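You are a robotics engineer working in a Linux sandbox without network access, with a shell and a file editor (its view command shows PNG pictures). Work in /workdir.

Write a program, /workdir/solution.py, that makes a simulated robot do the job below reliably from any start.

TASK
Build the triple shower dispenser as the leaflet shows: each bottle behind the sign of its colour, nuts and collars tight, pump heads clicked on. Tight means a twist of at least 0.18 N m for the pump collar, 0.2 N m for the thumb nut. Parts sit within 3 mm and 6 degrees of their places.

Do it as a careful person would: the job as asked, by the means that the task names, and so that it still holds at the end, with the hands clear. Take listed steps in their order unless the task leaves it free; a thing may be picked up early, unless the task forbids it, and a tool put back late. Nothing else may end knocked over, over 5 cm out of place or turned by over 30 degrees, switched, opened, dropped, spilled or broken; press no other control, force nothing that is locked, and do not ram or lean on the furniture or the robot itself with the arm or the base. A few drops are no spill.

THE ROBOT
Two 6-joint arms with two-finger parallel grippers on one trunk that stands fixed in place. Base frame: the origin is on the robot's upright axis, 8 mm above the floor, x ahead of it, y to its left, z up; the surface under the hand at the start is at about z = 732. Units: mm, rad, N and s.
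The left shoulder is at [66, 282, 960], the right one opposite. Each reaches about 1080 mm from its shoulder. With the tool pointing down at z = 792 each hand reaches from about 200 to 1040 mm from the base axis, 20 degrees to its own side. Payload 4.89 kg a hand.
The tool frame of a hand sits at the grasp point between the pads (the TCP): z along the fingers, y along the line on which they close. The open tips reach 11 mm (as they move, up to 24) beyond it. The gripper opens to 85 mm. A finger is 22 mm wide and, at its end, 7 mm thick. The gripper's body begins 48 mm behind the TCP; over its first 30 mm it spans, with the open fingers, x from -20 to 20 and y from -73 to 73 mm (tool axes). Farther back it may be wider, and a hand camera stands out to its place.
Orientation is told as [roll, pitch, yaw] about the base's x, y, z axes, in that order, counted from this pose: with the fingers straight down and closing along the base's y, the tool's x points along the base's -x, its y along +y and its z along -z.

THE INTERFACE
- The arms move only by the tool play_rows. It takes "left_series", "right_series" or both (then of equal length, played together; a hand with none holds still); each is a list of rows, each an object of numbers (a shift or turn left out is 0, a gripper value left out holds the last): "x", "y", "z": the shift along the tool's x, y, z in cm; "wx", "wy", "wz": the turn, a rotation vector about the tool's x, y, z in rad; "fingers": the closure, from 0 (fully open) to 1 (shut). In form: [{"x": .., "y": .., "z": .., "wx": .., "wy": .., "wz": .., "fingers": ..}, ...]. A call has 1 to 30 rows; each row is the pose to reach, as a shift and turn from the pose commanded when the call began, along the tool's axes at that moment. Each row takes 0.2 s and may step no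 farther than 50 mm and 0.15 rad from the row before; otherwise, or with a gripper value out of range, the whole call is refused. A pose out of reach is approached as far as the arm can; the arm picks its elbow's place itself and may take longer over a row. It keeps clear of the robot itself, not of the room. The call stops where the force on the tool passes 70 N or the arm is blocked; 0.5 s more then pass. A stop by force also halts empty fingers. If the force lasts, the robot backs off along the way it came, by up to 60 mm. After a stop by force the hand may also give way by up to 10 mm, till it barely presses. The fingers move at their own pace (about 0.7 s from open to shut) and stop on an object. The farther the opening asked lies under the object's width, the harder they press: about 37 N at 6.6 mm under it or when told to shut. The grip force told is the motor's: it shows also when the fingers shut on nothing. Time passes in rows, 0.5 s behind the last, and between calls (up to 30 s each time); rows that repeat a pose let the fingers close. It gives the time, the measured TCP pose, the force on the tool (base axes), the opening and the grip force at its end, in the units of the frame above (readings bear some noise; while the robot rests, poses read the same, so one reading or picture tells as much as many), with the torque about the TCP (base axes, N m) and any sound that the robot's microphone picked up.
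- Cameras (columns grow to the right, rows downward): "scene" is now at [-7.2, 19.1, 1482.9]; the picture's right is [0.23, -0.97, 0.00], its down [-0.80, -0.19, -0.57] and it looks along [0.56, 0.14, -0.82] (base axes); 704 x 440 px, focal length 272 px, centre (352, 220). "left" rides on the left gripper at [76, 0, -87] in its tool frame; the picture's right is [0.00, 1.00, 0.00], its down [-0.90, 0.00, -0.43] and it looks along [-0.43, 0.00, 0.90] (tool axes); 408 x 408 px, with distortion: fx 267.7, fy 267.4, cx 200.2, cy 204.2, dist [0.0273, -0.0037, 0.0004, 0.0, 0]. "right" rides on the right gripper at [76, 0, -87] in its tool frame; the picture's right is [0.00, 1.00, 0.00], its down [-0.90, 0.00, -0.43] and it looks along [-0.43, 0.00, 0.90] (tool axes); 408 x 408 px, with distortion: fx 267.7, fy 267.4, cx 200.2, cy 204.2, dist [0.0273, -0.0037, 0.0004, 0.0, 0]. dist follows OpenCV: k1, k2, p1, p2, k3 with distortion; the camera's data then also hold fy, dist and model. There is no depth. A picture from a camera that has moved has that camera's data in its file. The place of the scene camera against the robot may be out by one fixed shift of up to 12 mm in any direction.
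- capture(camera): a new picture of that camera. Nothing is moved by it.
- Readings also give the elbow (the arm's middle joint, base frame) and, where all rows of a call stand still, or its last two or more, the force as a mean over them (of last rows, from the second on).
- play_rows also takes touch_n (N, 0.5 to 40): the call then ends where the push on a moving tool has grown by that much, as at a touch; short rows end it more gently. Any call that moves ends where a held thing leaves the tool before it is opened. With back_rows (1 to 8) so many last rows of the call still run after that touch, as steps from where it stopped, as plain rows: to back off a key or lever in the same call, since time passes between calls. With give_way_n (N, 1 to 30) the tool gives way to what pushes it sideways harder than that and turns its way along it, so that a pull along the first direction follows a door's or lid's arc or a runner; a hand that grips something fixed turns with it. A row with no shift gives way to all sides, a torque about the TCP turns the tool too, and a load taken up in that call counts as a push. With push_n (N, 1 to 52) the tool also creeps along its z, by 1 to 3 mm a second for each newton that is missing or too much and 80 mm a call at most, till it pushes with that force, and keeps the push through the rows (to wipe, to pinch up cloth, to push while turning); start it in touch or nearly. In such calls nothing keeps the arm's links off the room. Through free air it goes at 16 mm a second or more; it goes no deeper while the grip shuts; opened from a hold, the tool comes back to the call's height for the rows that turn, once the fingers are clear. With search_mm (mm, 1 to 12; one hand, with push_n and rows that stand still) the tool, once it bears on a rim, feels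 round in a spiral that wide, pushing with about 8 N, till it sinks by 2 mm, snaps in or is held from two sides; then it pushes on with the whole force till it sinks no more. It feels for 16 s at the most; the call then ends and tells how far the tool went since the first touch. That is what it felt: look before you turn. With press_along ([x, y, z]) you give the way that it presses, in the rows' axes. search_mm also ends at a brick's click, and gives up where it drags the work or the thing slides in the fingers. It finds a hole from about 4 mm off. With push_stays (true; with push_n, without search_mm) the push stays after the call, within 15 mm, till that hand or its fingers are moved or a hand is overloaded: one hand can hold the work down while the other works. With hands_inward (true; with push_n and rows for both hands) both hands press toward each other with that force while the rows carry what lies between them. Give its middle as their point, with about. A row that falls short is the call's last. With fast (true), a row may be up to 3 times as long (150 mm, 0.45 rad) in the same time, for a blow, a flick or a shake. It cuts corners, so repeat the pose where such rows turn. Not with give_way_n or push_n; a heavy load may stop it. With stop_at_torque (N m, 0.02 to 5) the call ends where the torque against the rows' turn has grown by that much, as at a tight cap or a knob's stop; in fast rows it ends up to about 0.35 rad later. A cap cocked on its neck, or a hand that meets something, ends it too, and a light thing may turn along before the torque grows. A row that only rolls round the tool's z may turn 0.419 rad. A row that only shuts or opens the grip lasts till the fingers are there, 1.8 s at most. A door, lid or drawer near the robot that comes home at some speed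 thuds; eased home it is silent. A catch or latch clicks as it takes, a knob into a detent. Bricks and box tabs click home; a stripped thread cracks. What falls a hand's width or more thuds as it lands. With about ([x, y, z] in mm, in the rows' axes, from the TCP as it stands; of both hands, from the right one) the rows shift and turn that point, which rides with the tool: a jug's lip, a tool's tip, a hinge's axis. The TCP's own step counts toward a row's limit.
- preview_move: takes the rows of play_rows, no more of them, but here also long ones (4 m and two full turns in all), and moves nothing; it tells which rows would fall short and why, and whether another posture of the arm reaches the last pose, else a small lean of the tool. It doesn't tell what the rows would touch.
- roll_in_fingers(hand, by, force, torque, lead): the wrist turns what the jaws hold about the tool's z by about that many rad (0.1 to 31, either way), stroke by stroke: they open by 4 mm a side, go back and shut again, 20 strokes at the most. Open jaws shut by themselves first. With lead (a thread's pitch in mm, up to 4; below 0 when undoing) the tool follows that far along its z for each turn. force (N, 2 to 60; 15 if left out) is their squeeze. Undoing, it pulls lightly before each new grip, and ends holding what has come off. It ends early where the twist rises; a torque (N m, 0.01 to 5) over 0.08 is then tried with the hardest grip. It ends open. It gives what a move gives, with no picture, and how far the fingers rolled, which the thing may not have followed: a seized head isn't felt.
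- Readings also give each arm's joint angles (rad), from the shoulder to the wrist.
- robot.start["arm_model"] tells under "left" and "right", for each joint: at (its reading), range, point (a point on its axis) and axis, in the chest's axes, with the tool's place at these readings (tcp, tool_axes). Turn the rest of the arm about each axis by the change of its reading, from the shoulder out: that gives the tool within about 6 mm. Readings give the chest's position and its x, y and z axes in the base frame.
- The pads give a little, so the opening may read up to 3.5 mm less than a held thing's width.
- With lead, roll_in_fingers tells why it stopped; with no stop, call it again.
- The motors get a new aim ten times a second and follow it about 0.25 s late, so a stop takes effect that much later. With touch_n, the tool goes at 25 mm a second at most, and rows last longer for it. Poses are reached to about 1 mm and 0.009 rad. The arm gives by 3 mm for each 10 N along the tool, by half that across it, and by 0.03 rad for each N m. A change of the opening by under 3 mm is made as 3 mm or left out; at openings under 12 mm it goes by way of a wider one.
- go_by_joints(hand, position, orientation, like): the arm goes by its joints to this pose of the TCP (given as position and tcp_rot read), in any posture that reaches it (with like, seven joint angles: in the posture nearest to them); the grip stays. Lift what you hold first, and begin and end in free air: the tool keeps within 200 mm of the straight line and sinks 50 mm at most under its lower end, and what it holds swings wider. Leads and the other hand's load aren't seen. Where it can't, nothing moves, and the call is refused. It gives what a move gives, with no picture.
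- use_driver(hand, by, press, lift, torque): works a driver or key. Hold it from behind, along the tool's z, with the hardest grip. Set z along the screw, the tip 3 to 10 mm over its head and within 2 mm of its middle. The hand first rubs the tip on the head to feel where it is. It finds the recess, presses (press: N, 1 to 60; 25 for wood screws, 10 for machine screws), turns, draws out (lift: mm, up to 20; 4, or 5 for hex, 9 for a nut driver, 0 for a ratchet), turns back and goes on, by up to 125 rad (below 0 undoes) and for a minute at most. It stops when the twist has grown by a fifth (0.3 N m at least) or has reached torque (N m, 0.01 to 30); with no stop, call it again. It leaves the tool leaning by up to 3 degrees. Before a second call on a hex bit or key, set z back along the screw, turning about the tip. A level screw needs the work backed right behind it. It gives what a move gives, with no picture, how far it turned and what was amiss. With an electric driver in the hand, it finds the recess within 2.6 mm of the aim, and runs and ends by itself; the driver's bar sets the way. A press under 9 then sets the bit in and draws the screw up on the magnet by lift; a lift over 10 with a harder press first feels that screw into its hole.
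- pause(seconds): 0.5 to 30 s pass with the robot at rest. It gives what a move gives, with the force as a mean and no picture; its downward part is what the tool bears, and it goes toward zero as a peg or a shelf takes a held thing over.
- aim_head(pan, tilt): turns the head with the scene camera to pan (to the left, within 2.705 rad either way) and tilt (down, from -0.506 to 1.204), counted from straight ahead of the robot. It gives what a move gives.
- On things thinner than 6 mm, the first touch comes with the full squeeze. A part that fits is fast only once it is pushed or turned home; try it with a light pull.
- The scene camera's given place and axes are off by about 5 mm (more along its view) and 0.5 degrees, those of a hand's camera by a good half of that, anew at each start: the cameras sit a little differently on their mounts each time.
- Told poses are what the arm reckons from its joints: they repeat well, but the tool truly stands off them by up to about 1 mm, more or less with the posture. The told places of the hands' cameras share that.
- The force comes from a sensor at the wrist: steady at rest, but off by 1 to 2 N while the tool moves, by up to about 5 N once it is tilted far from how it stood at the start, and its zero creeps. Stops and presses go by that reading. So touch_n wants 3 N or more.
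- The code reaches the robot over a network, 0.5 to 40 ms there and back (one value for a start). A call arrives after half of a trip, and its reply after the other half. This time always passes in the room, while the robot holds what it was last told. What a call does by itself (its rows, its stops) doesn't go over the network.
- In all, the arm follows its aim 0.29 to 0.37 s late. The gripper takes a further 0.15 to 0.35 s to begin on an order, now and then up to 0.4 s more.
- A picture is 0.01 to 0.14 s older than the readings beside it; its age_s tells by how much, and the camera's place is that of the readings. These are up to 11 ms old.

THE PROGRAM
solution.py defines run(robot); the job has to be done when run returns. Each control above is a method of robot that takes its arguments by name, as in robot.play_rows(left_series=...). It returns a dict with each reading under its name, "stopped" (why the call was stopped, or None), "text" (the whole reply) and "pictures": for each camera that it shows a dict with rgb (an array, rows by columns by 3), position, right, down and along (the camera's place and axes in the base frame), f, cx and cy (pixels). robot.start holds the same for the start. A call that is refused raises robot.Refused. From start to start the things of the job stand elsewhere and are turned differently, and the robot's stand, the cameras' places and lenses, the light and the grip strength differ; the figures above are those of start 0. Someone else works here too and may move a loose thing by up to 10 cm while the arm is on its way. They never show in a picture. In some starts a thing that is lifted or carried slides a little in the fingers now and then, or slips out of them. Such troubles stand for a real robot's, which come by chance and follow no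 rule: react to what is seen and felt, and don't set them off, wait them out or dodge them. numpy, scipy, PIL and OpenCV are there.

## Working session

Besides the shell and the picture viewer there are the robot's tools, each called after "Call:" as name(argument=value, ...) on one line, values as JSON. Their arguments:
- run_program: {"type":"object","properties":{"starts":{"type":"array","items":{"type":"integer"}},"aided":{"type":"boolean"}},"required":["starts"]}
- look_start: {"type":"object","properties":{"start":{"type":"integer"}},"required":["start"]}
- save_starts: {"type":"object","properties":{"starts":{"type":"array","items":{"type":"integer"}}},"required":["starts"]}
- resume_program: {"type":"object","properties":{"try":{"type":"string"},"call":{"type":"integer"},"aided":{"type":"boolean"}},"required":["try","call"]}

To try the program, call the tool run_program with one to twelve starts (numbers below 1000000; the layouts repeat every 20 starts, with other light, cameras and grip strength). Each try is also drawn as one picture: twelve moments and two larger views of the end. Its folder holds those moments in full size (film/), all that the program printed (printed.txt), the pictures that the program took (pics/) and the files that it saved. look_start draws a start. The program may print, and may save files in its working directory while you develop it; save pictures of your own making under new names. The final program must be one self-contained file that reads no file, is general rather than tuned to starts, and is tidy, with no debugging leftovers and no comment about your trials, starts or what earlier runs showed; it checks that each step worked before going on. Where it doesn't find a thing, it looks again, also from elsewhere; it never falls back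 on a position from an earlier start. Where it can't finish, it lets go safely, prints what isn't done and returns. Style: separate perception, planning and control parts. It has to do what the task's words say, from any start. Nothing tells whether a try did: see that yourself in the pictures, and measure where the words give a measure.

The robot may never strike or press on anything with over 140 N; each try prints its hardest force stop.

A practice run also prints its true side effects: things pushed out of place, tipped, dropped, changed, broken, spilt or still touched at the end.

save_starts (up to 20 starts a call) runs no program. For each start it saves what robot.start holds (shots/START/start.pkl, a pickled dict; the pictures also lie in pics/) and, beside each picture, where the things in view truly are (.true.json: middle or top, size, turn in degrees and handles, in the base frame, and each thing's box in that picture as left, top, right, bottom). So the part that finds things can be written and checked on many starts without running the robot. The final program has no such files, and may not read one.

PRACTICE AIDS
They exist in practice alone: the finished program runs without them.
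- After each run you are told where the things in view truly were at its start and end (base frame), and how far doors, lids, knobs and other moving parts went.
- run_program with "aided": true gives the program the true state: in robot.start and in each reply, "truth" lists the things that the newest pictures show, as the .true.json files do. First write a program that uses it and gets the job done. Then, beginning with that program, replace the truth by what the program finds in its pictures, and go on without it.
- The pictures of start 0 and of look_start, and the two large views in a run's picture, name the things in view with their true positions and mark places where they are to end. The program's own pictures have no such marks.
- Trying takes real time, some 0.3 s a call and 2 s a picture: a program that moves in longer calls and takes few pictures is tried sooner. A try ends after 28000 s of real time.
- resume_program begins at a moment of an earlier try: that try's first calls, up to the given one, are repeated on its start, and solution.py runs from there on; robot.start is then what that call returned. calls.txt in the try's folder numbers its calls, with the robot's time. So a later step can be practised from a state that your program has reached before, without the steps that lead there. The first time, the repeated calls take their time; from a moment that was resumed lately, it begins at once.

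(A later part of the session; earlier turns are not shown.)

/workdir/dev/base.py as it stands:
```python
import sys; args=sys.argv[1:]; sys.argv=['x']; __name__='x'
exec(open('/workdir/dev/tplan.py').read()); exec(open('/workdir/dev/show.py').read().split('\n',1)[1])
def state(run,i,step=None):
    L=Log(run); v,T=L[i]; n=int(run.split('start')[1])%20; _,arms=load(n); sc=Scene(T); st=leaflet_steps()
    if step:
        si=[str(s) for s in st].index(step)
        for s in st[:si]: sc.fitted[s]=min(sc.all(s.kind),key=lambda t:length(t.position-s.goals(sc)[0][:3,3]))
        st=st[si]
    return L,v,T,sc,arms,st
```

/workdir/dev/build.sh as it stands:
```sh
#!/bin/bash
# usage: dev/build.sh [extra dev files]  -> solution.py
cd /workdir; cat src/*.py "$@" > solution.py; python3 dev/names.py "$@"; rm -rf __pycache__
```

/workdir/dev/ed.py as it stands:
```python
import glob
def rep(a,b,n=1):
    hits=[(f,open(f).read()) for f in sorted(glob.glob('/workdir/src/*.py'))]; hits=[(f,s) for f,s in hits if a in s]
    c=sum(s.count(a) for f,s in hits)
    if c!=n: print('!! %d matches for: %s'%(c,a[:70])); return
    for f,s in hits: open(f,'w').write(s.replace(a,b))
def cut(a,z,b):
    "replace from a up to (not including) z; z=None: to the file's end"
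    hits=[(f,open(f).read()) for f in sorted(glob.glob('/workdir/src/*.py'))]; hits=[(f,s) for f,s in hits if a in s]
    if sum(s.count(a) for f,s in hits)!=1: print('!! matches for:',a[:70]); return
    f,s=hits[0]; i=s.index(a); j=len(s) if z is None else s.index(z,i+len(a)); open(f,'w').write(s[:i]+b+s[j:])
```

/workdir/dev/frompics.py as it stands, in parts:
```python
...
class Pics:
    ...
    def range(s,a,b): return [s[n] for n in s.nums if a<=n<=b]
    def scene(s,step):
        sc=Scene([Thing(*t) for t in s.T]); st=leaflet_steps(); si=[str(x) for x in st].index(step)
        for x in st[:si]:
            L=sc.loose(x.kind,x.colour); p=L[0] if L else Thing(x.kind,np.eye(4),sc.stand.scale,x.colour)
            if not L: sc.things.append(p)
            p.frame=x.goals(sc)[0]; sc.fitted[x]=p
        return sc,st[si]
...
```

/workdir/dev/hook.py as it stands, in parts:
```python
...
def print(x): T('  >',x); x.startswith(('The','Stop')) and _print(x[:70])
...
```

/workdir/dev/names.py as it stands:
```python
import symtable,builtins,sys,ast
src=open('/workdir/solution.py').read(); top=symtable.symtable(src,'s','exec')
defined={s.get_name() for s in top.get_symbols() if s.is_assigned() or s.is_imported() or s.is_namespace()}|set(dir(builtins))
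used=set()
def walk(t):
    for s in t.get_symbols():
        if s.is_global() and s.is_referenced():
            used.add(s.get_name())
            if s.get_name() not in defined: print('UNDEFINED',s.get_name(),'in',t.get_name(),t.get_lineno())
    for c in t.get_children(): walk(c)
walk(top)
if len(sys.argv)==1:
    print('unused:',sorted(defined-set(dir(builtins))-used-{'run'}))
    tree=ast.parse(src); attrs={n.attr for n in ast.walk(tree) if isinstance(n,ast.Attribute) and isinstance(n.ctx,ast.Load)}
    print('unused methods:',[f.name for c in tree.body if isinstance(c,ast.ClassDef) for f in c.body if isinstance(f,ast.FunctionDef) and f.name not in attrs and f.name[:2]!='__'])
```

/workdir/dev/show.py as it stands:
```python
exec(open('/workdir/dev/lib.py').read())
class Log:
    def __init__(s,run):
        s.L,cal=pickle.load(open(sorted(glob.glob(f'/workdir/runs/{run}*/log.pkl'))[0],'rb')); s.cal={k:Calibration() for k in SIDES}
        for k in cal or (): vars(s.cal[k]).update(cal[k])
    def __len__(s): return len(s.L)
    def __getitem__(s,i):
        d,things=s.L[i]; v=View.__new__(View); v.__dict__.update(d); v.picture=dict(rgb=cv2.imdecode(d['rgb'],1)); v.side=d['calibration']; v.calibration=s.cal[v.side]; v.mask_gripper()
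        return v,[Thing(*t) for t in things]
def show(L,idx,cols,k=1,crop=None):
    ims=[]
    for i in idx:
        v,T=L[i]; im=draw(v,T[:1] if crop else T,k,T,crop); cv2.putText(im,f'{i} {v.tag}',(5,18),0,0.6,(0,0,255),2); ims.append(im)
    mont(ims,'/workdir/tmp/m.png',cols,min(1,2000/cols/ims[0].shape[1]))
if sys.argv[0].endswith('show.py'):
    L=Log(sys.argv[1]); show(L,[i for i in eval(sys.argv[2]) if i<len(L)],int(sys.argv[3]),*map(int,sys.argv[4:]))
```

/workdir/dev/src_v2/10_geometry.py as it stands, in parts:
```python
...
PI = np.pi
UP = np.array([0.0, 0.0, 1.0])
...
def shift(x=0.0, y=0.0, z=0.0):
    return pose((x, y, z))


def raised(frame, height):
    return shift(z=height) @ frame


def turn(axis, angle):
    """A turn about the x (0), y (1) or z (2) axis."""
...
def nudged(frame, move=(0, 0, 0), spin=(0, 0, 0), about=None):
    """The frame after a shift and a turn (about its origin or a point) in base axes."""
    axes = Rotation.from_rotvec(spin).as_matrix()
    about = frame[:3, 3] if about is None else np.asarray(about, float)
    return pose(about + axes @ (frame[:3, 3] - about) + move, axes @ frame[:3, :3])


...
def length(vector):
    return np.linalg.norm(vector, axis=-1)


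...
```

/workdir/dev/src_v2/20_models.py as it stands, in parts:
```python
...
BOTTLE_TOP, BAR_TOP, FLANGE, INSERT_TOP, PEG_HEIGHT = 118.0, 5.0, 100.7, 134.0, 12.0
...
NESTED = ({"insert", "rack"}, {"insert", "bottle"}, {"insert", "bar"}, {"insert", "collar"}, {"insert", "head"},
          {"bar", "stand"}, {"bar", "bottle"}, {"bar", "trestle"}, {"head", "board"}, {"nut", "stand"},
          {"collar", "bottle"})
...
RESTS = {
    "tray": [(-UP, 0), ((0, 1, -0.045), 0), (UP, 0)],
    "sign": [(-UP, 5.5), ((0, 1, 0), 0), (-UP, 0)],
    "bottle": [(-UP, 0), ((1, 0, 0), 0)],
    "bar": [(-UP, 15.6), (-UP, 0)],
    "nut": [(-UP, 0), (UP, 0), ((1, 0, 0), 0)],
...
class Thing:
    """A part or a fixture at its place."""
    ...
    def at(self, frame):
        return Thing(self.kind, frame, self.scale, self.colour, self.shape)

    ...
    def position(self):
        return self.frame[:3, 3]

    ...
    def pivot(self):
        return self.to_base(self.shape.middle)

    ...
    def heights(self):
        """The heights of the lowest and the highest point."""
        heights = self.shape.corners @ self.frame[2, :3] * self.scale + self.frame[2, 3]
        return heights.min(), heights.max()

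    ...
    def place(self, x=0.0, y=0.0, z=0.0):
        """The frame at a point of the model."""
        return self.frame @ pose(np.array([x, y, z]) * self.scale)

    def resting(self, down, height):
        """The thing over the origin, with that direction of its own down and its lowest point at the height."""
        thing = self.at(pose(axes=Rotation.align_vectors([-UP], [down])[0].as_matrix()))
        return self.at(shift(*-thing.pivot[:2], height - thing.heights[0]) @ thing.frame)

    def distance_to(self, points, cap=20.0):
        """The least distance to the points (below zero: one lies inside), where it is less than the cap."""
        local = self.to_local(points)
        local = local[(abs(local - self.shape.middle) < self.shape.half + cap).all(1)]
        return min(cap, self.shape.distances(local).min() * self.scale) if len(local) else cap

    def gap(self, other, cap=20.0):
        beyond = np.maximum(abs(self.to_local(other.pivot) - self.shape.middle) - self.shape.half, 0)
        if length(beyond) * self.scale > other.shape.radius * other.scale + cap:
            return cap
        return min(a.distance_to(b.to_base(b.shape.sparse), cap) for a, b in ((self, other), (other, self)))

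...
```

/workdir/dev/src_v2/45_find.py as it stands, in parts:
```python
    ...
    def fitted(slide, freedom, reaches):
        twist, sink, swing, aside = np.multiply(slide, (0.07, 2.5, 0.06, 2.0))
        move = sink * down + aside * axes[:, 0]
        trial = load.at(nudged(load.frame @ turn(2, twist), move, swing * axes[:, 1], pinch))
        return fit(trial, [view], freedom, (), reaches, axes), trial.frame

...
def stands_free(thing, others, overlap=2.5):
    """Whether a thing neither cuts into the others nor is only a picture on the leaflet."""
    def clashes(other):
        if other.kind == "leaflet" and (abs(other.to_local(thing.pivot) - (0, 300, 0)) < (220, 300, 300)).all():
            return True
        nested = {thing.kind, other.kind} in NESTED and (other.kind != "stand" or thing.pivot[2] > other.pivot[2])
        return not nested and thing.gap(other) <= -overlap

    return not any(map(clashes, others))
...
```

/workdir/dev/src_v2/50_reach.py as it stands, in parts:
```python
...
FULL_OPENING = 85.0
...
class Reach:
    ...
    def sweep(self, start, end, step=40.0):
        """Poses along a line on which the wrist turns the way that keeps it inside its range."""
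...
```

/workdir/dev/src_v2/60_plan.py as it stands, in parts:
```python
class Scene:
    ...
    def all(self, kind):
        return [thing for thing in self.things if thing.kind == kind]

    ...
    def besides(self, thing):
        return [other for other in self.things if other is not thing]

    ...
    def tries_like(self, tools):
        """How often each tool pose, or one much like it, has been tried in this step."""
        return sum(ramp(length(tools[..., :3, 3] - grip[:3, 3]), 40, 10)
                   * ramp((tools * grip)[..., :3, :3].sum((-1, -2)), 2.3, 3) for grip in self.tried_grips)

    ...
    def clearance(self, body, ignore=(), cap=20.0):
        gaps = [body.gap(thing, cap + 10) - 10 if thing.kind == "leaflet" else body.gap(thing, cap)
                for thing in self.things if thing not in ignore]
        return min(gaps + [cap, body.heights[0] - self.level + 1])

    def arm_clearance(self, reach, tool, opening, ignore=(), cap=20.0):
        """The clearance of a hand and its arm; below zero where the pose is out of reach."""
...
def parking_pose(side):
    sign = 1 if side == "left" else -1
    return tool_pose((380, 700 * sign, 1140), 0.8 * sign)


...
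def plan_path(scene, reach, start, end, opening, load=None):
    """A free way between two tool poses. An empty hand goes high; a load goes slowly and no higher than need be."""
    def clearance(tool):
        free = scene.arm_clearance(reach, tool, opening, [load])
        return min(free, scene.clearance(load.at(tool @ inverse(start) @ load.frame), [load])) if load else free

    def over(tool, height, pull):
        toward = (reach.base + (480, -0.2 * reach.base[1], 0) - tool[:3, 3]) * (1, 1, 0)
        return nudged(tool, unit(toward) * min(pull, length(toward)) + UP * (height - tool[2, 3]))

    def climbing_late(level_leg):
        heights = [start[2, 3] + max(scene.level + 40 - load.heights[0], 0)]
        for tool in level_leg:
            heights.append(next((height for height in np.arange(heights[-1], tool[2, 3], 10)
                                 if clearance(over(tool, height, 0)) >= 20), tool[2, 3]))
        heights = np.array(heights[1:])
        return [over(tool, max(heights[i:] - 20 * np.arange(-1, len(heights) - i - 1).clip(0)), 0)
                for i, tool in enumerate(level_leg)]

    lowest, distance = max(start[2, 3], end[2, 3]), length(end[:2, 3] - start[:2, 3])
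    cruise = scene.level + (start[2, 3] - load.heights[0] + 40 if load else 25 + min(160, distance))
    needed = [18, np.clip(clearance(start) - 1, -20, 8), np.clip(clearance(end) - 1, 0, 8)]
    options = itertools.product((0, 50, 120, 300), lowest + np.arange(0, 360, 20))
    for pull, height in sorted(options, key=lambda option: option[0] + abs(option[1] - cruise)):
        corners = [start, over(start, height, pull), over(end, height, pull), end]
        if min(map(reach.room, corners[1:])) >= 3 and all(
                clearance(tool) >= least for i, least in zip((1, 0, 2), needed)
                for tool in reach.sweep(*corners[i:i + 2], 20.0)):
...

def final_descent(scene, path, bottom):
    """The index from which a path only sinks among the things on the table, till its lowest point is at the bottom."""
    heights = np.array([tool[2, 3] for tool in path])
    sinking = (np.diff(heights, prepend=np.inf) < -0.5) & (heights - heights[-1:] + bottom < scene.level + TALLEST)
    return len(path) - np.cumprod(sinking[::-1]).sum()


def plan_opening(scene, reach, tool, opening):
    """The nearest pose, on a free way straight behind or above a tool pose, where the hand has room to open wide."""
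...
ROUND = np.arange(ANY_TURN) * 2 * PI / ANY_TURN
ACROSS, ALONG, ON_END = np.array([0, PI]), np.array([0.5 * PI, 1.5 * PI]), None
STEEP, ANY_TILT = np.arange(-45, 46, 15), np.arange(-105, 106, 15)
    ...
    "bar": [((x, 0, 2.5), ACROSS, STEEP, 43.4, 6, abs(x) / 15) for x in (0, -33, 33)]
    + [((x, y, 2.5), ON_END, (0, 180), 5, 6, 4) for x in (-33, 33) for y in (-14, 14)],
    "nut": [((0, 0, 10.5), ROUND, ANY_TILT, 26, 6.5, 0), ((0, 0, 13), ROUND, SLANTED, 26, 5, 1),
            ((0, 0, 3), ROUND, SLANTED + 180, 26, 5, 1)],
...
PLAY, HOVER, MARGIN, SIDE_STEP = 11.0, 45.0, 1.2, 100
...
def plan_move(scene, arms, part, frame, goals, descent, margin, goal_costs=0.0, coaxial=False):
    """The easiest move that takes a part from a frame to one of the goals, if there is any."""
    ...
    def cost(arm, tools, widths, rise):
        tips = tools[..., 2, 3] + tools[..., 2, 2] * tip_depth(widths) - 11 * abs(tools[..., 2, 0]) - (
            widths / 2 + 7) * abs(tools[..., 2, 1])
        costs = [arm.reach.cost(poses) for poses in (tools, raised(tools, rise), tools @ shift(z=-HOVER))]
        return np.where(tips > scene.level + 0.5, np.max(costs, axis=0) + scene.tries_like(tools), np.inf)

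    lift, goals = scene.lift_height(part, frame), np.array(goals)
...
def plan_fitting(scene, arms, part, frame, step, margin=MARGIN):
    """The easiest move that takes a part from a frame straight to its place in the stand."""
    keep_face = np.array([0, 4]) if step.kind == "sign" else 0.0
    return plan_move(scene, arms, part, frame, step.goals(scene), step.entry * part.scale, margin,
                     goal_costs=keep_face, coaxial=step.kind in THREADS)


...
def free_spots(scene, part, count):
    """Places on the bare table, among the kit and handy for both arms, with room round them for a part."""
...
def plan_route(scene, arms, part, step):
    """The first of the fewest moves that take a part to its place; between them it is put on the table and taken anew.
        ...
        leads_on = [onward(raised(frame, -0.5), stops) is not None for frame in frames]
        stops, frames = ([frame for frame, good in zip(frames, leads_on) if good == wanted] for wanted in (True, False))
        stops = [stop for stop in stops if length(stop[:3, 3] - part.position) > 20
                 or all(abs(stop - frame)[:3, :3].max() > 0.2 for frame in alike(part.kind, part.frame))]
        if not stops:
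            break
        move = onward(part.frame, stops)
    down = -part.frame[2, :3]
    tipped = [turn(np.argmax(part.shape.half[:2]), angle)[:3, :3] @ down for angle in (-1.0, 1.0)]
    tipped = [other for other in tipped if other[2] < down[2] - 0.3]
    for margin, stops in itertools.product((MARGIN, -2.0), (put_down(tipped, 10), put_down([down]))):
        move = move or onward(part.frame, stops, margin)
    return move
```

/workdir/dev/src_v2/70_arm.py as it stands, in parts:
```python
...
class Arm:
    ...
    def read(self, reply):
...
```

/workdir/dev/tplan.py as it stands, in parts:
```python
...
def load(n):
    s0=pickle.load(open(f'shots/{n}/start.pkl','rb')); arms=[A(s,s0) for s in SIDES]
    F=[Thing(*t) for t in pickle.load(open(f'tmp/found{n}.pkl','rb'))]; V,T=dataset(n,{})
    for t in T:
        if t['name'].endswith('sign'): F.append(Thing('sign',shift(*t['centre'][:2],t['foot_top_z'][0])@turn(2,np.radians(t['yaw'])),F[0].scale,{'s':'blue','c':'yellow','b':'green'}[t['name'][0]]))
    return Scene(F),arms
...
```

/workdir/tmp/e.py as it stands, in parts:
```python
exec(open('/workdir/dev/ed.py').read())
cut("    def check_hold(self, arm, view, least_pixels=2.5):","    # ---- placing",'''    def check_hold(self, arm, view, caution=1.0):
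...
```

```bash
cd /workdir; cat dev/sec.sh; f(){ echo "### $1 $2"; awk -v s="== $2" 'index($0,s)==1{p=1;print;next} /^==/{p=0} p' runs/$1/trace.txt | grep -v "    stand \|^  > " | cut -c1-170 | head -$3; }; f 065_start503 bar 12; f 065_start511 bar 12; f 065_start513 bar 24; f 065_start518 "left insert" 26; f 065_start518 "middle head" 14; f 065_start508 "right head" 50 | grep -v "held\|sight\|lower"; f 065_start519 "yellow sign" 18; f 065_start519 "middle insert" 22
```

```text
#!/bin/bash
# dev/sec.sh RUN 'step name' [maxlines]
awk -v s="== $2" 'index($0,"== ")==1{p=(index($0,s)==1)} p' /workdir/runs/$1/trace.txt | sed 's/  */ /g;s/array//g;s/np.float64//g;s/; the commanded pose is now the measured one//;s/\[ /[/g;s/ \]/]/g' | cut -c1-${W:-170} | head -${3:-40}
### 065_start503 bar
== bar view 102 call 560 t 911 real 835
  pick left at [350.9 139.6  14.6] up 0 cost 0.0 tilt 0 lift 30 
    sight [ 0.3  0.4 -1.4] [ 0.  0. -0.] like 0.91 0.88
    held 41.1/40.6 t936.9
    FORCED DROP 0.75 [544.3 102.3 155.2] stand [-16.1  -5.2 166. ]
  !! DROP in insert [view 105 call 581] 
    search bar [('0.65', array([505. , 116.4,  13.6]), 0)]
    search bar [('0.85', array([500.9, 112.2,  33.4]), 15)]
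  !! no grasp takes the bar to its place in plan [view 111 call 607] 
    search bar [('0.86', array([501.1, 112.1,  31.7]), 15)]
  !! no grasp takes the bar to its place in plan [view 117 call 625] 
    search bar [('0.84', array([500.6, 112.3,  33.1]), 15)]
### 065_start511 bar
== bar view 86 call 440 t 734 real 720
  pick left at [430.7  65.9  16. ] up 0 cost 0.0 tilt 0 lift 30 
    sight [ 0.9  0.7 -1.8] [ 0.2  3.  -0.1] like 0.89 0.89
    held 45.1/44.4 t759.3
    ~ t766.1  | heard thud open 57.1 [679.   44.  927.6] [-0.6 -0.2  1. ]
    FORCED DROP 0.74 [678.6  44.7 166.5] stand [  4.9  -3.1 162.7]
  !! DROP in insert [view 89 call 461] 
    search bar [('0.79', array([642.9,  48.3,  35.4]), 11)]
  !! no grasp takes the bar to its place in plan [view 95 call 487] 
    search bar [('0.80', array([642.9,  48.3,  35.9]), 11)]
  !! no grasp takes the bar to its place in plan [view 101 call 505] 
    search bar [('0.80', array([642.8,  48.5,  35.9]), 11)]
### 065_start513 bar
== bar view 101 call 528 t 849 real 758
  pick left at [385.5  67.1  16.5] up 0 cost 0.0 tilt 0 lift 30 
    sight [ 0.3 -0.4 -3.7] [0.3 3.5 0. ] like 0.90 0.89
    held 46.9/46.0 t874.5
    FORCED DROP 0.42 [501.6  70.1 165.3] stand [ -8.5 -37.5 155.9]
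  !! DROP in insert [view 104 call 549] 
    search bar [('0.84', array([433.2,  68.8,   7. ]), 3)]
  pick left at [433.2  68.8   8.9] up 4 cost 1.25 tilt 0 lift 30 
    sight [-0.1 -0.1 -1.1] [ 0.   0.  -0.1] like 0.93 0.81
  !! the fingers met something on the way to the bar in grip [view 112 call 588] 
    search bar [('0.86', array([433.3,  68.7,   7.7]), 3)]
  pick left at [433.3  68.7   8.9] up 4 cost 2.5 tilt 0 lift 30 
    sight [ 0.2 -0.1 -1.1] [-0.1  4.3  0.2] like 0.93 0.89
  !! the fingers met something on the way to the bar in grip [view 120 call 627] 
    search bar [('0.76', array([433.1,  68.7,   7.7]), 4)]
    search bar [('0.80', array([433.1,  68.7,   7.7]), 4)]
    search bar [('0.87', array([432.5,  69.7,   7.8]), 4)]
    search bar [('0.71', array([432.2,  80.5,   8. ]), 4)]
  pick left at [433.1  68.7   9.5] up 4 cost 4.7 tilt 0 lift 30 
    sight [-0.  -0.3 -1.2] [-0.   4.5  0.3] like 0.93 0.84
  !! the fingers met something on the way to the bar in grip [view 136 call 695] 
    search bar [('0.86', array([433.1,  68.6,   8.1]), 4)]
  pick left at [433.1  68.6  10. ] up 4 cost 2.5 tilt 15 lift 30 
    sight [ 0. -0. -2.] [-0.  0. -0.] like 0.88 0.82
### 065_start518 left insert
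== left insert view 130 call 732 t 1270 real 1751
  pick right at [ 550.5 -149.     9. ] up 0 cost 0.0 tilt 0 lift 120 
    sight [ 0.5  0.4 -0.5] [0. 0. 0.] like 0.84 0.81
    held 15.6/16.1 t1298.6
    ~ t1309.3  | heard thud open 27.3 [ 579.7   84.5 1024.8] [-0.2  0.2  1. ]
    FORCED DROP 0.75 [579.5  84.1 228.4] stand [-31.5  48.7 216.7]
  !! DROP in insert [view 133 call 754] 
    search insert [('0.75', array([652.8, -30.1,   2.4]), 84)]
  pick left at [652.8 -30.1   2.4] up 84 cost 8.0 tilt 90 lift 40 RELAY
    sight [0.9 0.1 2.5] [ 0.  -0.   0.3] like 0.73 0.71
  !! the fingers did not close on the insert in grip [view 141 call 797] 
    search insert [('0.73', array([653.4, -31.5,   2.9]), 84)]
    search insert [('0.74', array([653.4, -31.4,   3.6]), 85)]
    search insert [('0.77', array([653.3, -30.7,   1.2]), 84)]
  pick left at [653.3 -30.7   2.4] up 84 cost 8.0 tilt 90 lift 30 RELAY
    sight [ 0.5 -0.4  4.6] [ 0.  -0.   0.1] like 0.72 0.70
  !! the fingers did not close on the insert in grip [view 152 call 851] 
    search insert [('0.74', array([653.5, -31.2,   2.4]), 84)]
    search insert [('0.74', array([653.4, -31.2,   3. ]), 84)]
    search insert [('0.79', array([653.6, -30.2,   0.7]), 84)]
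  pick left at [653.6 -30.2   2.4] up 84 cost 8.0 tilt 90 lift 30 RELAY
    sight [ 0.1 -0.7  4.1] [ 0.  -0.   0.1] like 0.74 0.72
  !! the fingers did not close on the insert in grip [view 163 call 905] 
    search insert [('0.72', array([653.6, -31.1,   1.9]), 84)]
    search insert [('0.72', array([653.6, -31. ,   2.1]), 84)]
    search insert [('0.79', array([653.6, -30.8,   1. ]), 84)]
### 065_start518 middle head
== middle head view 375 call 1903 t 4204 real 4955
  pick right at [ 390.7 -193.4    8.9] up 0 cost 0.0 tilt 0 lift 30 
    sight [-0.1  0.9  0. ] [0.  0.  0.2] like 0.88 0.89
    held 25.4/24.9 t4230.1
    share 0.10
    FORCED DROP 0.17 [428.6 -93.9 171.2] stand [186.9  12.  162.5]
  !! DROP in insert [view 380 call 1929] 
    search head [('0.54', array([ 489.2, -148.9,   25.3]), 174)]
    search head [('0.82', array([ 489. , -149.1,   25.6]), 173)]
  pick right at [ 489.  -149.1   25.8] up 174 cost 5.5 tilt 120 lift 30 RELAY
  !! there is no free way for the right arm in travel [view 387 call 1964] 
    search head [('0.83', array([ 489. , -149.5,   25.8]), 173)]
  pick right at [ 489.  -149.5   25.8] up 174 cost 5.5 tilt 120 lift 30 RELAY
  !! there is no free way for the right arm in travel [view 394 call 1989] 
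### 065_start508 right head
== right head view 457 call 2511 t 4727 real 4532
  pick left at [ 671.9 -191.9    8.5] up 0 cost 0.0 tilt 0 lift 30 
    search head [('0.84', array([ 670.8, -196.9,    9.3]), 0)]
  pick left at [ 670.8 -196.9    9.3] up 0 cost 0.0 tilt 0 lift 30 
    share 0.14
    FORCED DROP 0.37 [709.5 -17.  189.9] stand [-81.1  89.2 202.9]
  !! DROP in insert [view 470 call 2569] 
    search head [('0.58', array([ 763.4, -192.2,   22.2]), 180)]
    search head [('0.59', array([ 763.3, -192. ,   22.2]), 178)]
    search head [('0.67', array([ 764.1, -192.6,   22. ]), 179)]
    search head [('0.67', array([ 763.1, -192.7,   21.6]), 175)]
  pick right at [ 763.4 -192.2   22.2] up 180 cost 3.6 tilt 150 lift 120 RELAY
    hold SLID () [0.3 3.8 0.3] [ 12.    0.1 -20.2] view 486
    search head [('0.83', array([683.8, -62.4,  22. ]), 179)]
  pick right at [683.8 -62.4  22. ] up 180 cost 3.0 tilt 150 lift 30 RELAY
    search head [('0.79', array([ 639.8, -109.1,   22. ]), 180)]
  pick right at [ 639.8 -109.1   22. ] up 180 cost 3.0 tilt 150 lift 30 RELAY
    hold SLID () [ 0.3 -3.9  0.2] [-12.    0.5  20.3] view 498
    search head [('0.81', array([ 676.6, -107.3,   22. ]), 179)]
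  pick right at [ 676.6 -107.3   22. ] up 180 cost 3.0 tilt 180 lift 30 RELAY
    search head [('0.79', array([ 678.9, -110.6,   22.5]), 179)]
    search head [('0.80', array([ 678.9, -110.8,   22.4]), 178)]
    search head [('0.79', array([ 679.6, -110.7,   21.2]), 179)]
    search head [('0.66', array([ 679.5, -111.1,   20.6]), 178)]
  pick left at [ 678.9 -110.6   22.5] up 180 cost 3.0 tilt 180 lift 30 RELAY
    search head [('0.85', array([741. , 317.9,  22. ]), 180)]
  pick left at [741.  317.9  22. ] up 180 cost 3.0 tilt 150 lift 30 RELAY
    search head [('0.85', array([737. , 318.9,  22. ]), 179)]
  pick left at [737.  318.9  22. ] up 180 cost 3.0 tilt 150 lift 30 RELAY
### 065_start519 yellow sign
== yellow sign view 66 call 359 t 609 real 597
    search yellow sign [('0.87', array([350.4, 378.5,   5. ]), 0)]
  pick left at [350.4 378.5   5. ] up 0 cost 0.6 tilt 0 lift 30 
    sight [0.2 0.4 0.7] [0.  0.  0.3] like 0.53 0.77
    held 4.0/4.0 t650.1
    FORCED DROP 0.30 [441.2 246.6  53.3] stand [ 143.1 -229.8   53.6]
  !! DROP in insert [view 72 call 390] 
    search yellow sign [('0.43', array([403.9, 301.5,  -0.7]), 0)]
    search yellow sign [('0.44', array([353.9, 312.1,  -0.5]), 16)]
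    search yellow sign [('0.67', array([403.8, 301.4,  -0.3]), 0)]
    search holder [('0.78', array([356.8, 310.5,   0. ]), 0)]
    search yellow sign [('0.70', array([659.8, 305.7,   2. ]), 90)]
    search yellow sign [('0.61', array([674.4, 273.9,  54. ]), 108)]
  !! no grasp takes the yellow sign to its place in plan [view 89 call 453] 
    search yellow sign [('0.81', array([650. , 278.8,   2. ]), 89)]
  pick left at [650.  278.8   2. ] up 90 cost 3.0 tilt 45 lift 140 RELAY
  !! the yellow sign is not where it was in sight [view 97 call 481] 
    search yellow sign [('0.00', array([538.7, 131.9,   5.5]), 0)]
### 065_start519 middle insert
== middle insert view 251 call 1267 t 2532 real 3586
  pick right at [ 607.9 -298.     8.4] up 0 cost 0.0 tilt 0 lift 120 
    sight [0.1 0.4 0. ] [0. 0. 0.] like 0.82 0.82
    held 14.7/15.2 t2553.2
    ~ t2562.4  | heard thud open 26.4 [ 592.8 -221.2 1030.3] [ 0.  -0.3 -1.9]
    FORCED DROP 0.09 [ 592.2 -221.1  229.2] stand [-55.9 222.6 230.7]
  !! DROP in insert [view 254 call 1287] 
    search insert [('0.73', array([ 601.1, -254.3,    8.1]), 88)]
  pick right at [ 601.1 -254.3    8.8] up 88 cost 6.5 tilt 60 lift 30 
    sight [ 0.   0.5 -0.5] [ 0.  -0.   0.2] like 0.78 0.80
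    held 23.1/23.9 t2647.8
  !! there is no free way for the right arm in travel [view 263 call 1335] 
    lower [-0.   0.   0.1] [0. 0. 0.] [ 0.9 -0.3 -1.4]
    search insert [('0.78', array([ 601.3, -253.9,    8.7]), 88)]
  pick right at [ 601.3 -253.9    8.8] up 88 cost 6.5 tilt 60 lift 30 
    sight [ 0.1  0.4 -0.6] [ 0.  -0.   0.1] like 0.79 0.78
    held 23.1/23.9 t2748.4
  !! there is no free way for the right arm in travel [view 273 call 1390] 
    lower [ 0.2  0.  -0. ] [0.2 0.  0.1] [ 1.3  0.  -1.1]
    search insert [('0.75', array([ 601.7, -253. ,    8.7]), 88)]
    search insert [('0.76', array([ 601.7, -253. ,    8.9]), 88)]
    search insert [('0.77', array([ 601.7, -253.4,    8.8]), 88)]
```

```bash
cd /workdir && cp solution.py dev/final_v2.py && printf 'def run(robot):\n    pass\n' > solution.py
```

```text
(no output)
```

Call:
resume_program(try="065_start511", call=1)

```text
start 511: the program ran to its end; ended at 1 s after 0 calls; force stops 0; side effects: none; picture: runs/066_start511/film.png
truly, at the start (base frame, mm): dispenser stand middle [682.0, 50.0, 808.0], turned -102.0 degrees; drip tray middle [802.0, 548.0, 755.0], turned 12.0 degrees; square bottle middle [600.0, 292.0, 805.0], turned -89.0 degrees; shampoo sign middle [461.0, 304.0, 765.0], turned -112.0 degrees; pump insert middle [663.0, -193.0, 823.0], turned -96.0 degrees; square bottle middle [718.0, 383.0, 805.0], turned -59.0 degrees; conditioner sign middle [514.0, 433.0, 765.0], turned -112.0 degrees; pump insert middle [657.0, -249.0, 823.0], turned -96.0 degrees; square bottle middle [740.0, 281.0, 805.0], turned -120.0 degrees; body wash sign middle [488.0, 368.0, 765.0], turned -112.0 degrees; pump insert middle [652.0, -305.0, 823.0], turned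 -96.0 degrees; locking bar middle [432.0, 67.0, 761.0], turned -91.0 degrees; pump collar middle [592.0, -141.0, 754.0], turned 80.0 degrees; pump head middle [518.0, -67.0, 766.0], turned 166.0 degrees; pump collar middle [588.0, -198.0, 754.0], turned 81.0 degrees; pump head middle [492.0, -150.0, 766.0], turned -104.0 degrees
truly, at the end (base frame, mm): dispenser stand middle [682.0, 50.0, 808.0], turned -102.0 degrees; drip tray middle [802.0, 548.0, 755.0], turned 12.0 degrees; square bottle middle [600.0, 292.0, 805.0], turned -89.0 degrees; shampoo sign middle [461.0, 304.0, 765.0], turned -112.0 degrees; pump insert middle [663.0, -193.0, 823.0], turned -96.0 degrees; square bottle middle [718.0, 383.0, 805.0], turned -59.0 degrees; conditioner sign middle [514.0, 433.0, 765.0], turned -112.0 degrees; pump insert middle [657.0, -249.0, 823.0], turned -96.0 degrees; square bottle middle [740.0, 281.0, 805.0], turned -120.0 degrees; body wash sign middle [488.0, 368.0, 765.0], turned -112.0 degrees; pump insert middle [652.0, -305.0, 823.0], turned -96.0 degrees; locking bar middle [432.0, 67.0, 761.0], turned -91.0 degrees; pump collar middle [592.0, -141.0, 754.0], turned 80.0 degrees; pump head middle [518.0, -67.0, 766.0], turned 166.0 degrees; pump collar middle [588.0, -198.0, 754.0], turned 81.0 degrees; pump head middle [492.0, -150.0, 766.0], turned -104.0 degrees
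```

```bash
cd /workdir && dev/build.sh && cmp solution.py dev/final_v2.py && wc -l solution.py
```

```text
unused: []
unused methods: []
2243 solution.py
```

```bash
cd /workdir && python3 - <<'E'
exec(open('/workdir/dev/ed.py').read())
rep('''    + [((x, y, 2.5), ON_END, (0, 180), 5, 6, 4) for x in (-33, 33) for y in (-14, 14)],''',
'''    + [((x, y, 2.5), ON_END, (0, 180), 5, 6, 4) for x in (-33, 33) for y in (-14, 14)]
    + [((x, 0, 2.5), ACROSS, ANY_TILT, 43.4, 6, 5) for x in (-130, -115, 115, 130)],''')
E
cat > tmp/ta.py <<'E'
exec(open('/workdir/dev/base.py').read())
def show(m,p): 
    print('   ',m and (m.arm.side,'grasp',m.grasp.frame[:3,3].round(),'tilt',np.degrees(np.arccos(-m.grasp.frame[2,2])).round(),'cost',m.grasp.cost,'final',m.final,'goal',m.goal[:3,3].round(),'goal up',np.degrees(np.arccos(m.goal[2,2].clip(-1,1))).round(),'h',round(p.at(m.goal).heights[0]-sc.level,1),'lift',m.lift),flush=True)
for spec in args:
    run,i,name,x,y=spec.split(':'); L,v,T,sc,arms,st=state(run,int(i),name); t0=time.time()
    p=min(sc.all(st.kind),key=lambda t:length(t.position[:2]-(float(x),float(y)))); print(spec,p.position,p.frame[2,2])
    if p.kind=='bar' and p.frame[2,2]<0: p.frame=p.place(z=BAR_TOP)@turn(0,PI)
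    m=plan_route(sc,arms,p,st); show(m,p); print('    t',round(time.time()-t0))
    if m:
        a=m.arm; hover=p.frame@m.grasp.frame@shift(z=-HOVER); wide=plan_opening(sc,a.reach,hover,m.grasp.opening); end,op=(hover,m.grasp.opening) if wide is None else (wide,FULL_OPENING)
        print('    wide',wide is not None,end[:3,3],end[:3,2],'path',plan_path(sc,a.reach,parking_pose(a.side),end,op) is not None,[round(sc.arm_clearance(a.reach,raised(end,h),op),1) for h in range(0,200,20)])
        s=raised(p.frame@m.grasp.frame,m.lift); e=raised(m.goal,m.descent+15)@m.grasp.frame; p.frame=raised(p.frame,m.lift)
        print('    carry',plan_path(sc,a.reach,s,e,m.grasp.width,p) is not None,[(round(sc.arm_clearance(a.reach,raised(s,h),m.grasp.width,[p])),round(sc.clearance(p.at(raised(p.frame,h)),[p]))) for h in range(0,200,20)])
E
(timeout 150 python3 tmp/ta.py 065_start503:112:bar:501:112 065_start511:96:bar:643:48 "065_start518:388:middle head:489:-149" "065_start519:260:middle insert:601:-254" > tmp/a.txt 2>&1 &
timeout 150 python3 tmp/ta.py "065_start508:496:right head:640:-109" > tmp/b.txt 2>&1; wait); sleep 1; cat tmp/a.txt tmp/b.txt | sed 's/np.float64//g;s/array//g'
```

```text
065_start503:112:bar:501:112 [500.88 112.24 774.88] 0.9640555950068511
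    ('left', 'grasp', ([116.,  -0.,  17.]), 'tilt', (30.0), 'cost', 5.0, 'final', True, 'goal', ([583.,  94., 838.]), 'goal up', (0.0), 'h', (96.3), 'lift', 30)
    t 2
    wide True [487.92 250.37 829.46] [-0.13 -0.53 -0.84] path True [20.0, 20.0, 20.0, (16.5), (9.7), (13.3), 20.0, 20.0, 20.0, 20.0]
    carry False [(9, 20), (11, 20), (4, 20), (-3, 20), (-3, 8), (-4, -1), (10, 16), (20, 20), (20, 20), (20, 20)]
065_start511:96:bar:643:48 [642.95  48.31 780.39] 0.9799936747476486
    ('left', 'grasp', ([144.,  -0.,  14.]), 'tilt', (45.0), 'cost', 5.0, 'final', True, 'goal', ([717.,  41., 850.]), 'goal up', (0.0), 'h', (105.4), 'lift', 30)
    t 3
    wide True [699.62 215.6  824.44] [-0.33 -0.65 -0.69] path True [(12.2), (11.1), (12.3), (14.4), (12.8), (10.4), (16.6), 20.0, 20.0, 20.0]
    carry False [(5, 17), (6, 17), (9, 20), (0, 20), (-2, 12), (-3, -2), (1, 10), (15, 20), (20, 20), (20, 20)]
065_start518:388:middle head:489:-149 [ 488.97 -149.05  757.21] -0.9944575180563608
    ('left', 'grasp', ([-0., -0., -2.]), 'tilt', (180.0), 'cost', 2.6, 'final', False, 'goal', ([442., 240., 756.]), 'goal up', (180.0), 'h', (0.0), 'lift', 30)
    t 58
    wide True [ 482.44 -150.29  820.1 ] [ 0.1   0.02 -0.99] path True [(7.8), (16.2), 20.0, 20.0, 20.0, 20.0, 20.0, 20.0, 20.0, 20.0]
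    carry False [(12, 20), (16, 20), (20, 12), (20, -6), (20, 2), (20, 20), (20, 20), (20, 20), (20, 20), (20, 20)]
065_start519:260:middle insert:601:-254 [ 601.12 -254.32  746.43] 0.03155029387132702
    ('right', 'grasp', ([ 20.,   5., 113.]), 'tilt', (60.0), 'cost', 6.5, 'final', True, 'goal', ([553., -29., 765.]), 'goal up', (0.0), 'h', (27.1), 'lift', 30)
    t 0
    wide True [ 467.66 -238.69  808.09] [ 0.47 -0.23 -0.85] path True [20.0, 20.0, 20.0, 20.0, 20.0, 20.0, 20.0, 20.0, 20.0, 20.0]
    carry False [(20, 14), (20, 20), (20, 15), (20, -4), (20, 8), (20, 20), (20, 20), (20, 20), (20, 20), (20, 20)]
065_start508:496:right head:640:-109 [ 639.78 -109.11  758.49] -1.0000000000000002
    ('right', 'grasp', ([ -0.,   0., -14.]), 'tilt', (180.0), 'cost', 3.0, 'final', False, 'goal', ([ 831., -139.,  767.]), 'goal up', (123.0), 'h', (10.0), 'lift', 30)
    t 54
    wide True [ 639.78 -109.11  817.23] [-0.  0. -1.] path True [20.0, 20.0, 20.0, 20.0, 20.0, 20.0, 20.0, 20.0, 20.0, 20.0]
    carry True [(20, 20), (20, 20), (20, 20), (20, 20), (20, 20), (20, 20), (20, 20), (20, 20), (20, 20), (20, 20)]
```

```bash
cd /workdir && sed -i 's|^    if p.kind==.bar. and|    if p is not T[0] or sum(t.kind==p.kind and length(t.position-p.position)<9 for t in T)>1: sc.things=T[1:]; p=min(sc.all(p.kind),key=lambda t:length(t.position-p.position))\n&|' tmp/ta.py && cat > tmp/tb.py <<'E'
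exec(open('/workdir/dev/base.py').read())
import collections
L,v,T,sc,arms,st=state('065_start508',496,'right head'); sc.things=[t for t in T if not(t.kind=='head' and t not in sc.fitted.values())]
p=min([t for t in T if t.kind=='head'],key=lambda t:length(t.position[:2]-(640,-109))); sc.things.append(p); print(p.scale)
spots=free_spots(sc,p,3); print(spots)
R=[d for d,h in RESTS['head'] if h==0]
F={i:[f for f in [shift(*s)@turn(2,y)@p.resting(d,sc.level).frame for s in spots for y in ROUND[::3]] if all(p.at(f).gap(t)>8 for t in sc.besides(p))] for i,d in enumerate(R)}
print('fit',{i:(sum(plan_fitting(sc,arms,p,raised(f,-.5),st) is not None for f in F[i]),len(F[i])) for i in F},flush=True)
for a,b in ((2,0),(3,0),(1,2),(1,3),(1,0)):
    M=[plan_move(sc,arms,p,raised(f,-.5),np.array(F[b]),10,MARGIN) for f in F[a]]
    print(a,'->',b,collections.Counter((m.grasp.cost,round(np.degrees(np.arccos(-m.grasp.frame[2,2]))),m.arm.side,tuple(f[:2,3].round(-1).tolist())) for m,f in zip(M,F[a]) if m),flush=True)
E
(timeout 110 python3 tmp/ta.py 065_start503:112:bar:501:112 065_start511:96:bar:643:48 "065_start518:388:middle head:489:-149" > tmp/a.txt 2>&1 &
timeout 110 python3 tmp/tb.py > tmp/b.txt 2>&1; wait); sleep 1; cat tmp/a.txt tmp/b.txt | sed 's/np.float64//g;s/array//g'; sed -n 1,103p src/50_reach.py | grep -n -A22 "def room\|def cost"
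```

```text
065_start503:112:bar:501:112 [500.88 112.24 774.88] 0.9640555950068511
    ('left', 'grasp', ([108.,   0.,  19.]), 'tilt', (0.0), 'cost', 5.0, 'final', True, 'goal', ([583.,  94., 838.]), 'goal up', (0.0), 'h', (96.3), 'lift', 30)
    t 1
    wide True [500.39 221.32 852.63] [-0.26 -0.05 -0.96] path True [(6.5), (10.7), (14.1), 20.0, 20.0, 20.0, 20.0, 20.0, 20.0, 20.0]
    carry True [(8, 20), (11, 20), (17, 20), (20, 20), (20, 20), (20, 20), (20, 20), (20, 20), (20, 20), (20, 20)]
065_start511:96:bar:643:48 [642.95  48.31 780.39] 0.9799936747476486
    ('right', 'grasp', ([-137.,    0.,   18.]), 'tilt', (15.0), 'cost', 5.0, 'final', True, 'goal', ([717.,  41., 850.]), 'goal up', (0.0), 'h', (105.4), 'lift', 30)
    t 2
    wide True [614.36 -98.   841.32] [-0.12  0.3  -0.95] path True [(15.1), (17.0), (17.7), 20.0, 20.0, 20.0, 20.0, 20.0, 20.0, 20.0]
    carry True [(13, 17), (16, 17), (20, 20), (20, 20), (20, 20), (20, 20), (20, 20), (20, 20), (20, 20), (20, 20)]
065_start518:388:middle head:489:-149 [ 488.97 -149.05  757.21] -0.9944575180563608
    ('left', 'grasp', ([-0., -0., -2.]), 'tilt', (180.0), 'cost', 2.6, 'final', False, 'goal', ([442., 240., 756.]), 'goal up', (180.0), 'h', (0.0), 'lift', 30)
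    t 62
    wide True [ 482.44 -150.29  820.1 ] [ 0.1   0.02 -0.99] path True [(7.8), (16.2), 20.0, 20.0, 20.0, 20.0, 20.0, 20.0, 20.0, 20.0]
    carry False [(12, 20), (16, 20), (20, 12), (20, -6), (20, 2), (20, 20), (20, 20), (20, 20), (20, 20), (20, 20)]
0.9361947760351267
[([660., -90.]), ([630.,  60.]), ([ 840., -120.])]
fit {0: (24, 24), 1: (0, 24), 2: (0, 24), 3: (0, 24)}
2 -> 0 Counter()
3 -> 0 Counter()
1 -> 2 Counter()
1 -> 3 Counter()
1 -> 0 Counter()
81:    def room(self, tool):
82-        return self.posture(tool)[0]
83-
84:    def cost(self, tool):
85-        """How awkward tool poses are; infinite where they are out of reach or the fingers do not point down enough."""
86-        room, roll, _ = self.posture(tool)
87-        tilt = np.arccos(np.clip(-tool[..., 2, 2], -1, 1))
88-        crossing = ramp(abs(tool[..., 1, 3] - self.base[1]), 250, 850)
89-        cost = 2 * tilt + 4 * abs(tool[..., 2, 1]) + 0.1 * abs(roll) + ramp(room, 50, 6) + 0.8 * crossing
90-        return np.where((room < 6) | (tilt > 1.16), np.inf, cost)
91-
92-    def sweep(self, start, end, step=40.0):
93-        """Poses along a line on which the wrist turns the way that keeps it inside its range."""
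94-        (lean_a, yaw_a), (lean_b, yaw_b) = lean_and_yaw(start), lean_and_yaw(end)
95-        yaw_a, yaw_b = (near + wrap(yaw - near) for yaw, near in
96-                        ((yaw_a, self.heading(start) + self.posture(start)[1]),
97-                         (yaw_b, self.heading(end) + self.posture(end)[1])))
98-        move, angle = end[:3, 3] - start[:3, 3], abs(yaw_b - yaw_a) + length(lean_b - lean_a)
99-        count = int(max(1, np.ceil(length(move) / step), np.ceil(angle / 0.14)))
100-        return [tool_pose(start[:3, 3] + move * t, yaw_a + (yaw_b - yaw_a) * t, lean_a + (lean_b - lean_a) * t)
101-                for t in np.arange(1, count + 1) / count]
102-
103-
```

```bash
cd /workdir && grep -n -A12 "def distance_to" src/10_geometry.py && python3 - <<'E'
exec(open('/workdir/dev/ed.py').read())
rep('''@ down for angle in (-1.0, 1.0)]''','''@ down for angle in (-1.6, -1.0, 1.0, 1.6)]''')
cut('''    lowest, distance = max(start[2, 3], end[2, 3])''','''def final_descent''','''    def ways_out():
        yield start
        for aside in (nudged(start, 70 * turn(2, heading)[:3, 0]) for heading in ROUND[::3]):
            if load and all(clearance(tool) >= needed[1] for tool in reach.sweep(start, aside, 10.0)):
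                yield aside

    lowest, distance = max(start[2, 3], end[2, 3]), length(end[:2, 3] - start[:2, 3])
    cruise = scene.level + (start[2, 3] - load.heights[0] + 40 if load else 25 + min(160, distance))
    needed = [18, np.clip(clearance(start) - 1, -20, 8), np.clip(clearance(end) - 1, 0, 8)]
    options = sorted(itertools.product((0, 50, 120, 300), lowest + np.arange(0, 360, 20)),
                     key=lambda option: option[0] + abs(option[1] - cruise))
    for out in ways_out():
        for pull, height in options:
            corners = [out, over(out, height, pull), over(end, height, pull), end]
            if min(map(reach.room, corners[1:])) >= 3 and all(
                    clearance(tool) >= least for i, least in zip((1, 0, 2), needed)
                    for tool in reach.sweep(*corners[i:i + 2], 20.0)):
                if load and not pull:
                    corners[1:3] = climbing_late(corners[1:2] + reach.sweep(*corners[1:3], 20.0))[:-1] + corners[2:3]
                return [tool for a, b in itertools.pairwise([start, *corners]) if not np.allclose(a, b, atol=1e-3)
                        for tool in reach.sweep(a, b, 30.0 if load else 40.0)]
    return None


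''')
rep('''    """A free way between two tool poses. An empty hand goes high; a load goes slowly and no higher than need be."""
''','''    """A free way between two tool poses.

    An empty hand goes high. A load goes slowly and no higher than need be, and sideways first if it is under something.
    """
''')
rep('''        return np.where(tips > scene.level + 0.5, np.max(costs, axis=0) + scene.tries_like(tools), np.inf)
''','''        tries = scene.tries_like(tools)
        return np.where((tips > scene.level + 0.5) & (tries < 4.5), np.max(costs, axis=0) + tries, np.inf)
''')
rep('''        return not nested and thing.gap(other) <= -overlap
''','''        buried = other.distance_to(thing.pivot[None] + 6 * UP, 1.0) < -3
        return not nested and (buried or thing.gap(other) <= -overlap)
''')
E
cat > tmp/tc.py <<'E'
exec(open('/workdir/dev/base.py').read())
L,v,T,sc,arms,st=state('065_start519',95,'yellow sign'); P=[t for t in T if t.kind=='sign' and t.colour=='yellow']; O=[t for t in T if t not in P]
print('phantom',[(p.position.round(),stands_free(p,O)) for p in P],flush=True)
for run in sorted(glob.glob('/workdir/runs/063_*'))+sorted(glob.glob('/workdir/runs/060_*'))+sorted(glob.glob('/workdir/runs/049_*'))[:3]+glob.glob('/workdir/runs/050_start242'):
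    tr=open(run+'/trace.txt').read(); i=int(tr.split('== bar view ')[1].split()[0]); L,v,T,sc,arms,st=state(run.split('/')[-1],i,'bar'); p=sc.all('bar')[0]
    m=plan_fitting(sc,arms,p,p.frame,st); bad=set()
    for j in (i,len(L)-1):
        U=[Thing(*t) for t in L.L[j][1]]
        bad|={(a.kind,b.kind) for a in U for b in U if a is not b and {a.kind,b.kind} not in NESTED and b.distance_to(a.pivot[None]+6*UP,1.0)<-3}
    print(run[-3:],m and m.grasp.cost,bad or '',end='; ',flush=True)
E
(timeout 130 python3 tmp/ta.py "065_start519:260:middle insert:601:-254" "065_start508:496:right head:640:-109" > tmp/a.txt 2>&1 &
timeout 130 python3 tmp/tc.py > tmp/b.txt 2>&1; wait); sleep 1; cat tmp/a.txt tmp/b.txt | sed 's/np.float64//g;s/array//g'; echo; awk 'length>120' src/*.py; dev/build.sh
```

```text
065_start519:260:middle insert:601:-254 [ 601.12 -254.32  746.43] 0.03155029387132702
    ('right', 'grasp', ([ 20.,   5., 113.]), 'tilt', (60.0), 'cost', 6.5, 'final', True, 'goal', ([553., -29., 765.]), 'goal up', (0.0), 'h', (27.1), 'lift', 30)
    t 1
    wide True [ 467.66 -238.69  808.09] [ 0.47 -0.23 -0.85] path True [20.0, 20.0, 20.0, 20.0, 20.0, 20.0, 20.0, 20.0, 20.0, 20.0]
    carry False [(20, 14), (20, 20), (20, 15), (20, -4), (20, 8), (20, 20), (20, 20), (20, 20), (20, 20), (20, 20)]
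065_start508:496:right head:640:-109 [ 639.78 -109.11  758.49] -1.0000000000000002
    ('right', 'grasp', ([ -0.,   0., -14.]), 'tilt', (180.0), 'cost', 3.0, 'final', False, 'goal', ([ 831., -139.,  767.]), 'goal up', (123.0), 'h', (10.0), 'lift', 30)
    t 49
    wide True [ 639.78 -109.11  817.23] [-0.  0. -1.] path True [20.0, 20.0, 20.0, 20.0, 20.0, 20.0, 20.0, 20.0, 20.0, 20.0]
    carry True [(20, 20), (20, 20), (20, 20), (20, 20), (20, 20), (20, 20), (20, 20), (20, 20), (20, 20), (20, 20)]
phantom [(([650., 279., 740.]), True)]
307 0.0 ; 308 0.0 ; 309 0.0 ; 310 0.0 ; 311 0.0 ; 312 0.0 ; 313 0.0 ; 315 0.0 ; 316 0.0 ; 238 0.0 ; 239 0.0 ; 240 0.0 ; 243 0.0 ; 244 0.0 ; 246 0.0 ; 254 0.0 ; 257 0.0 ; 265 0.0 ; 224 0.0 ; 225 0.0 ; 226 0.0 ; 242 0.0 ; 
unused: []
unused methods: []
```

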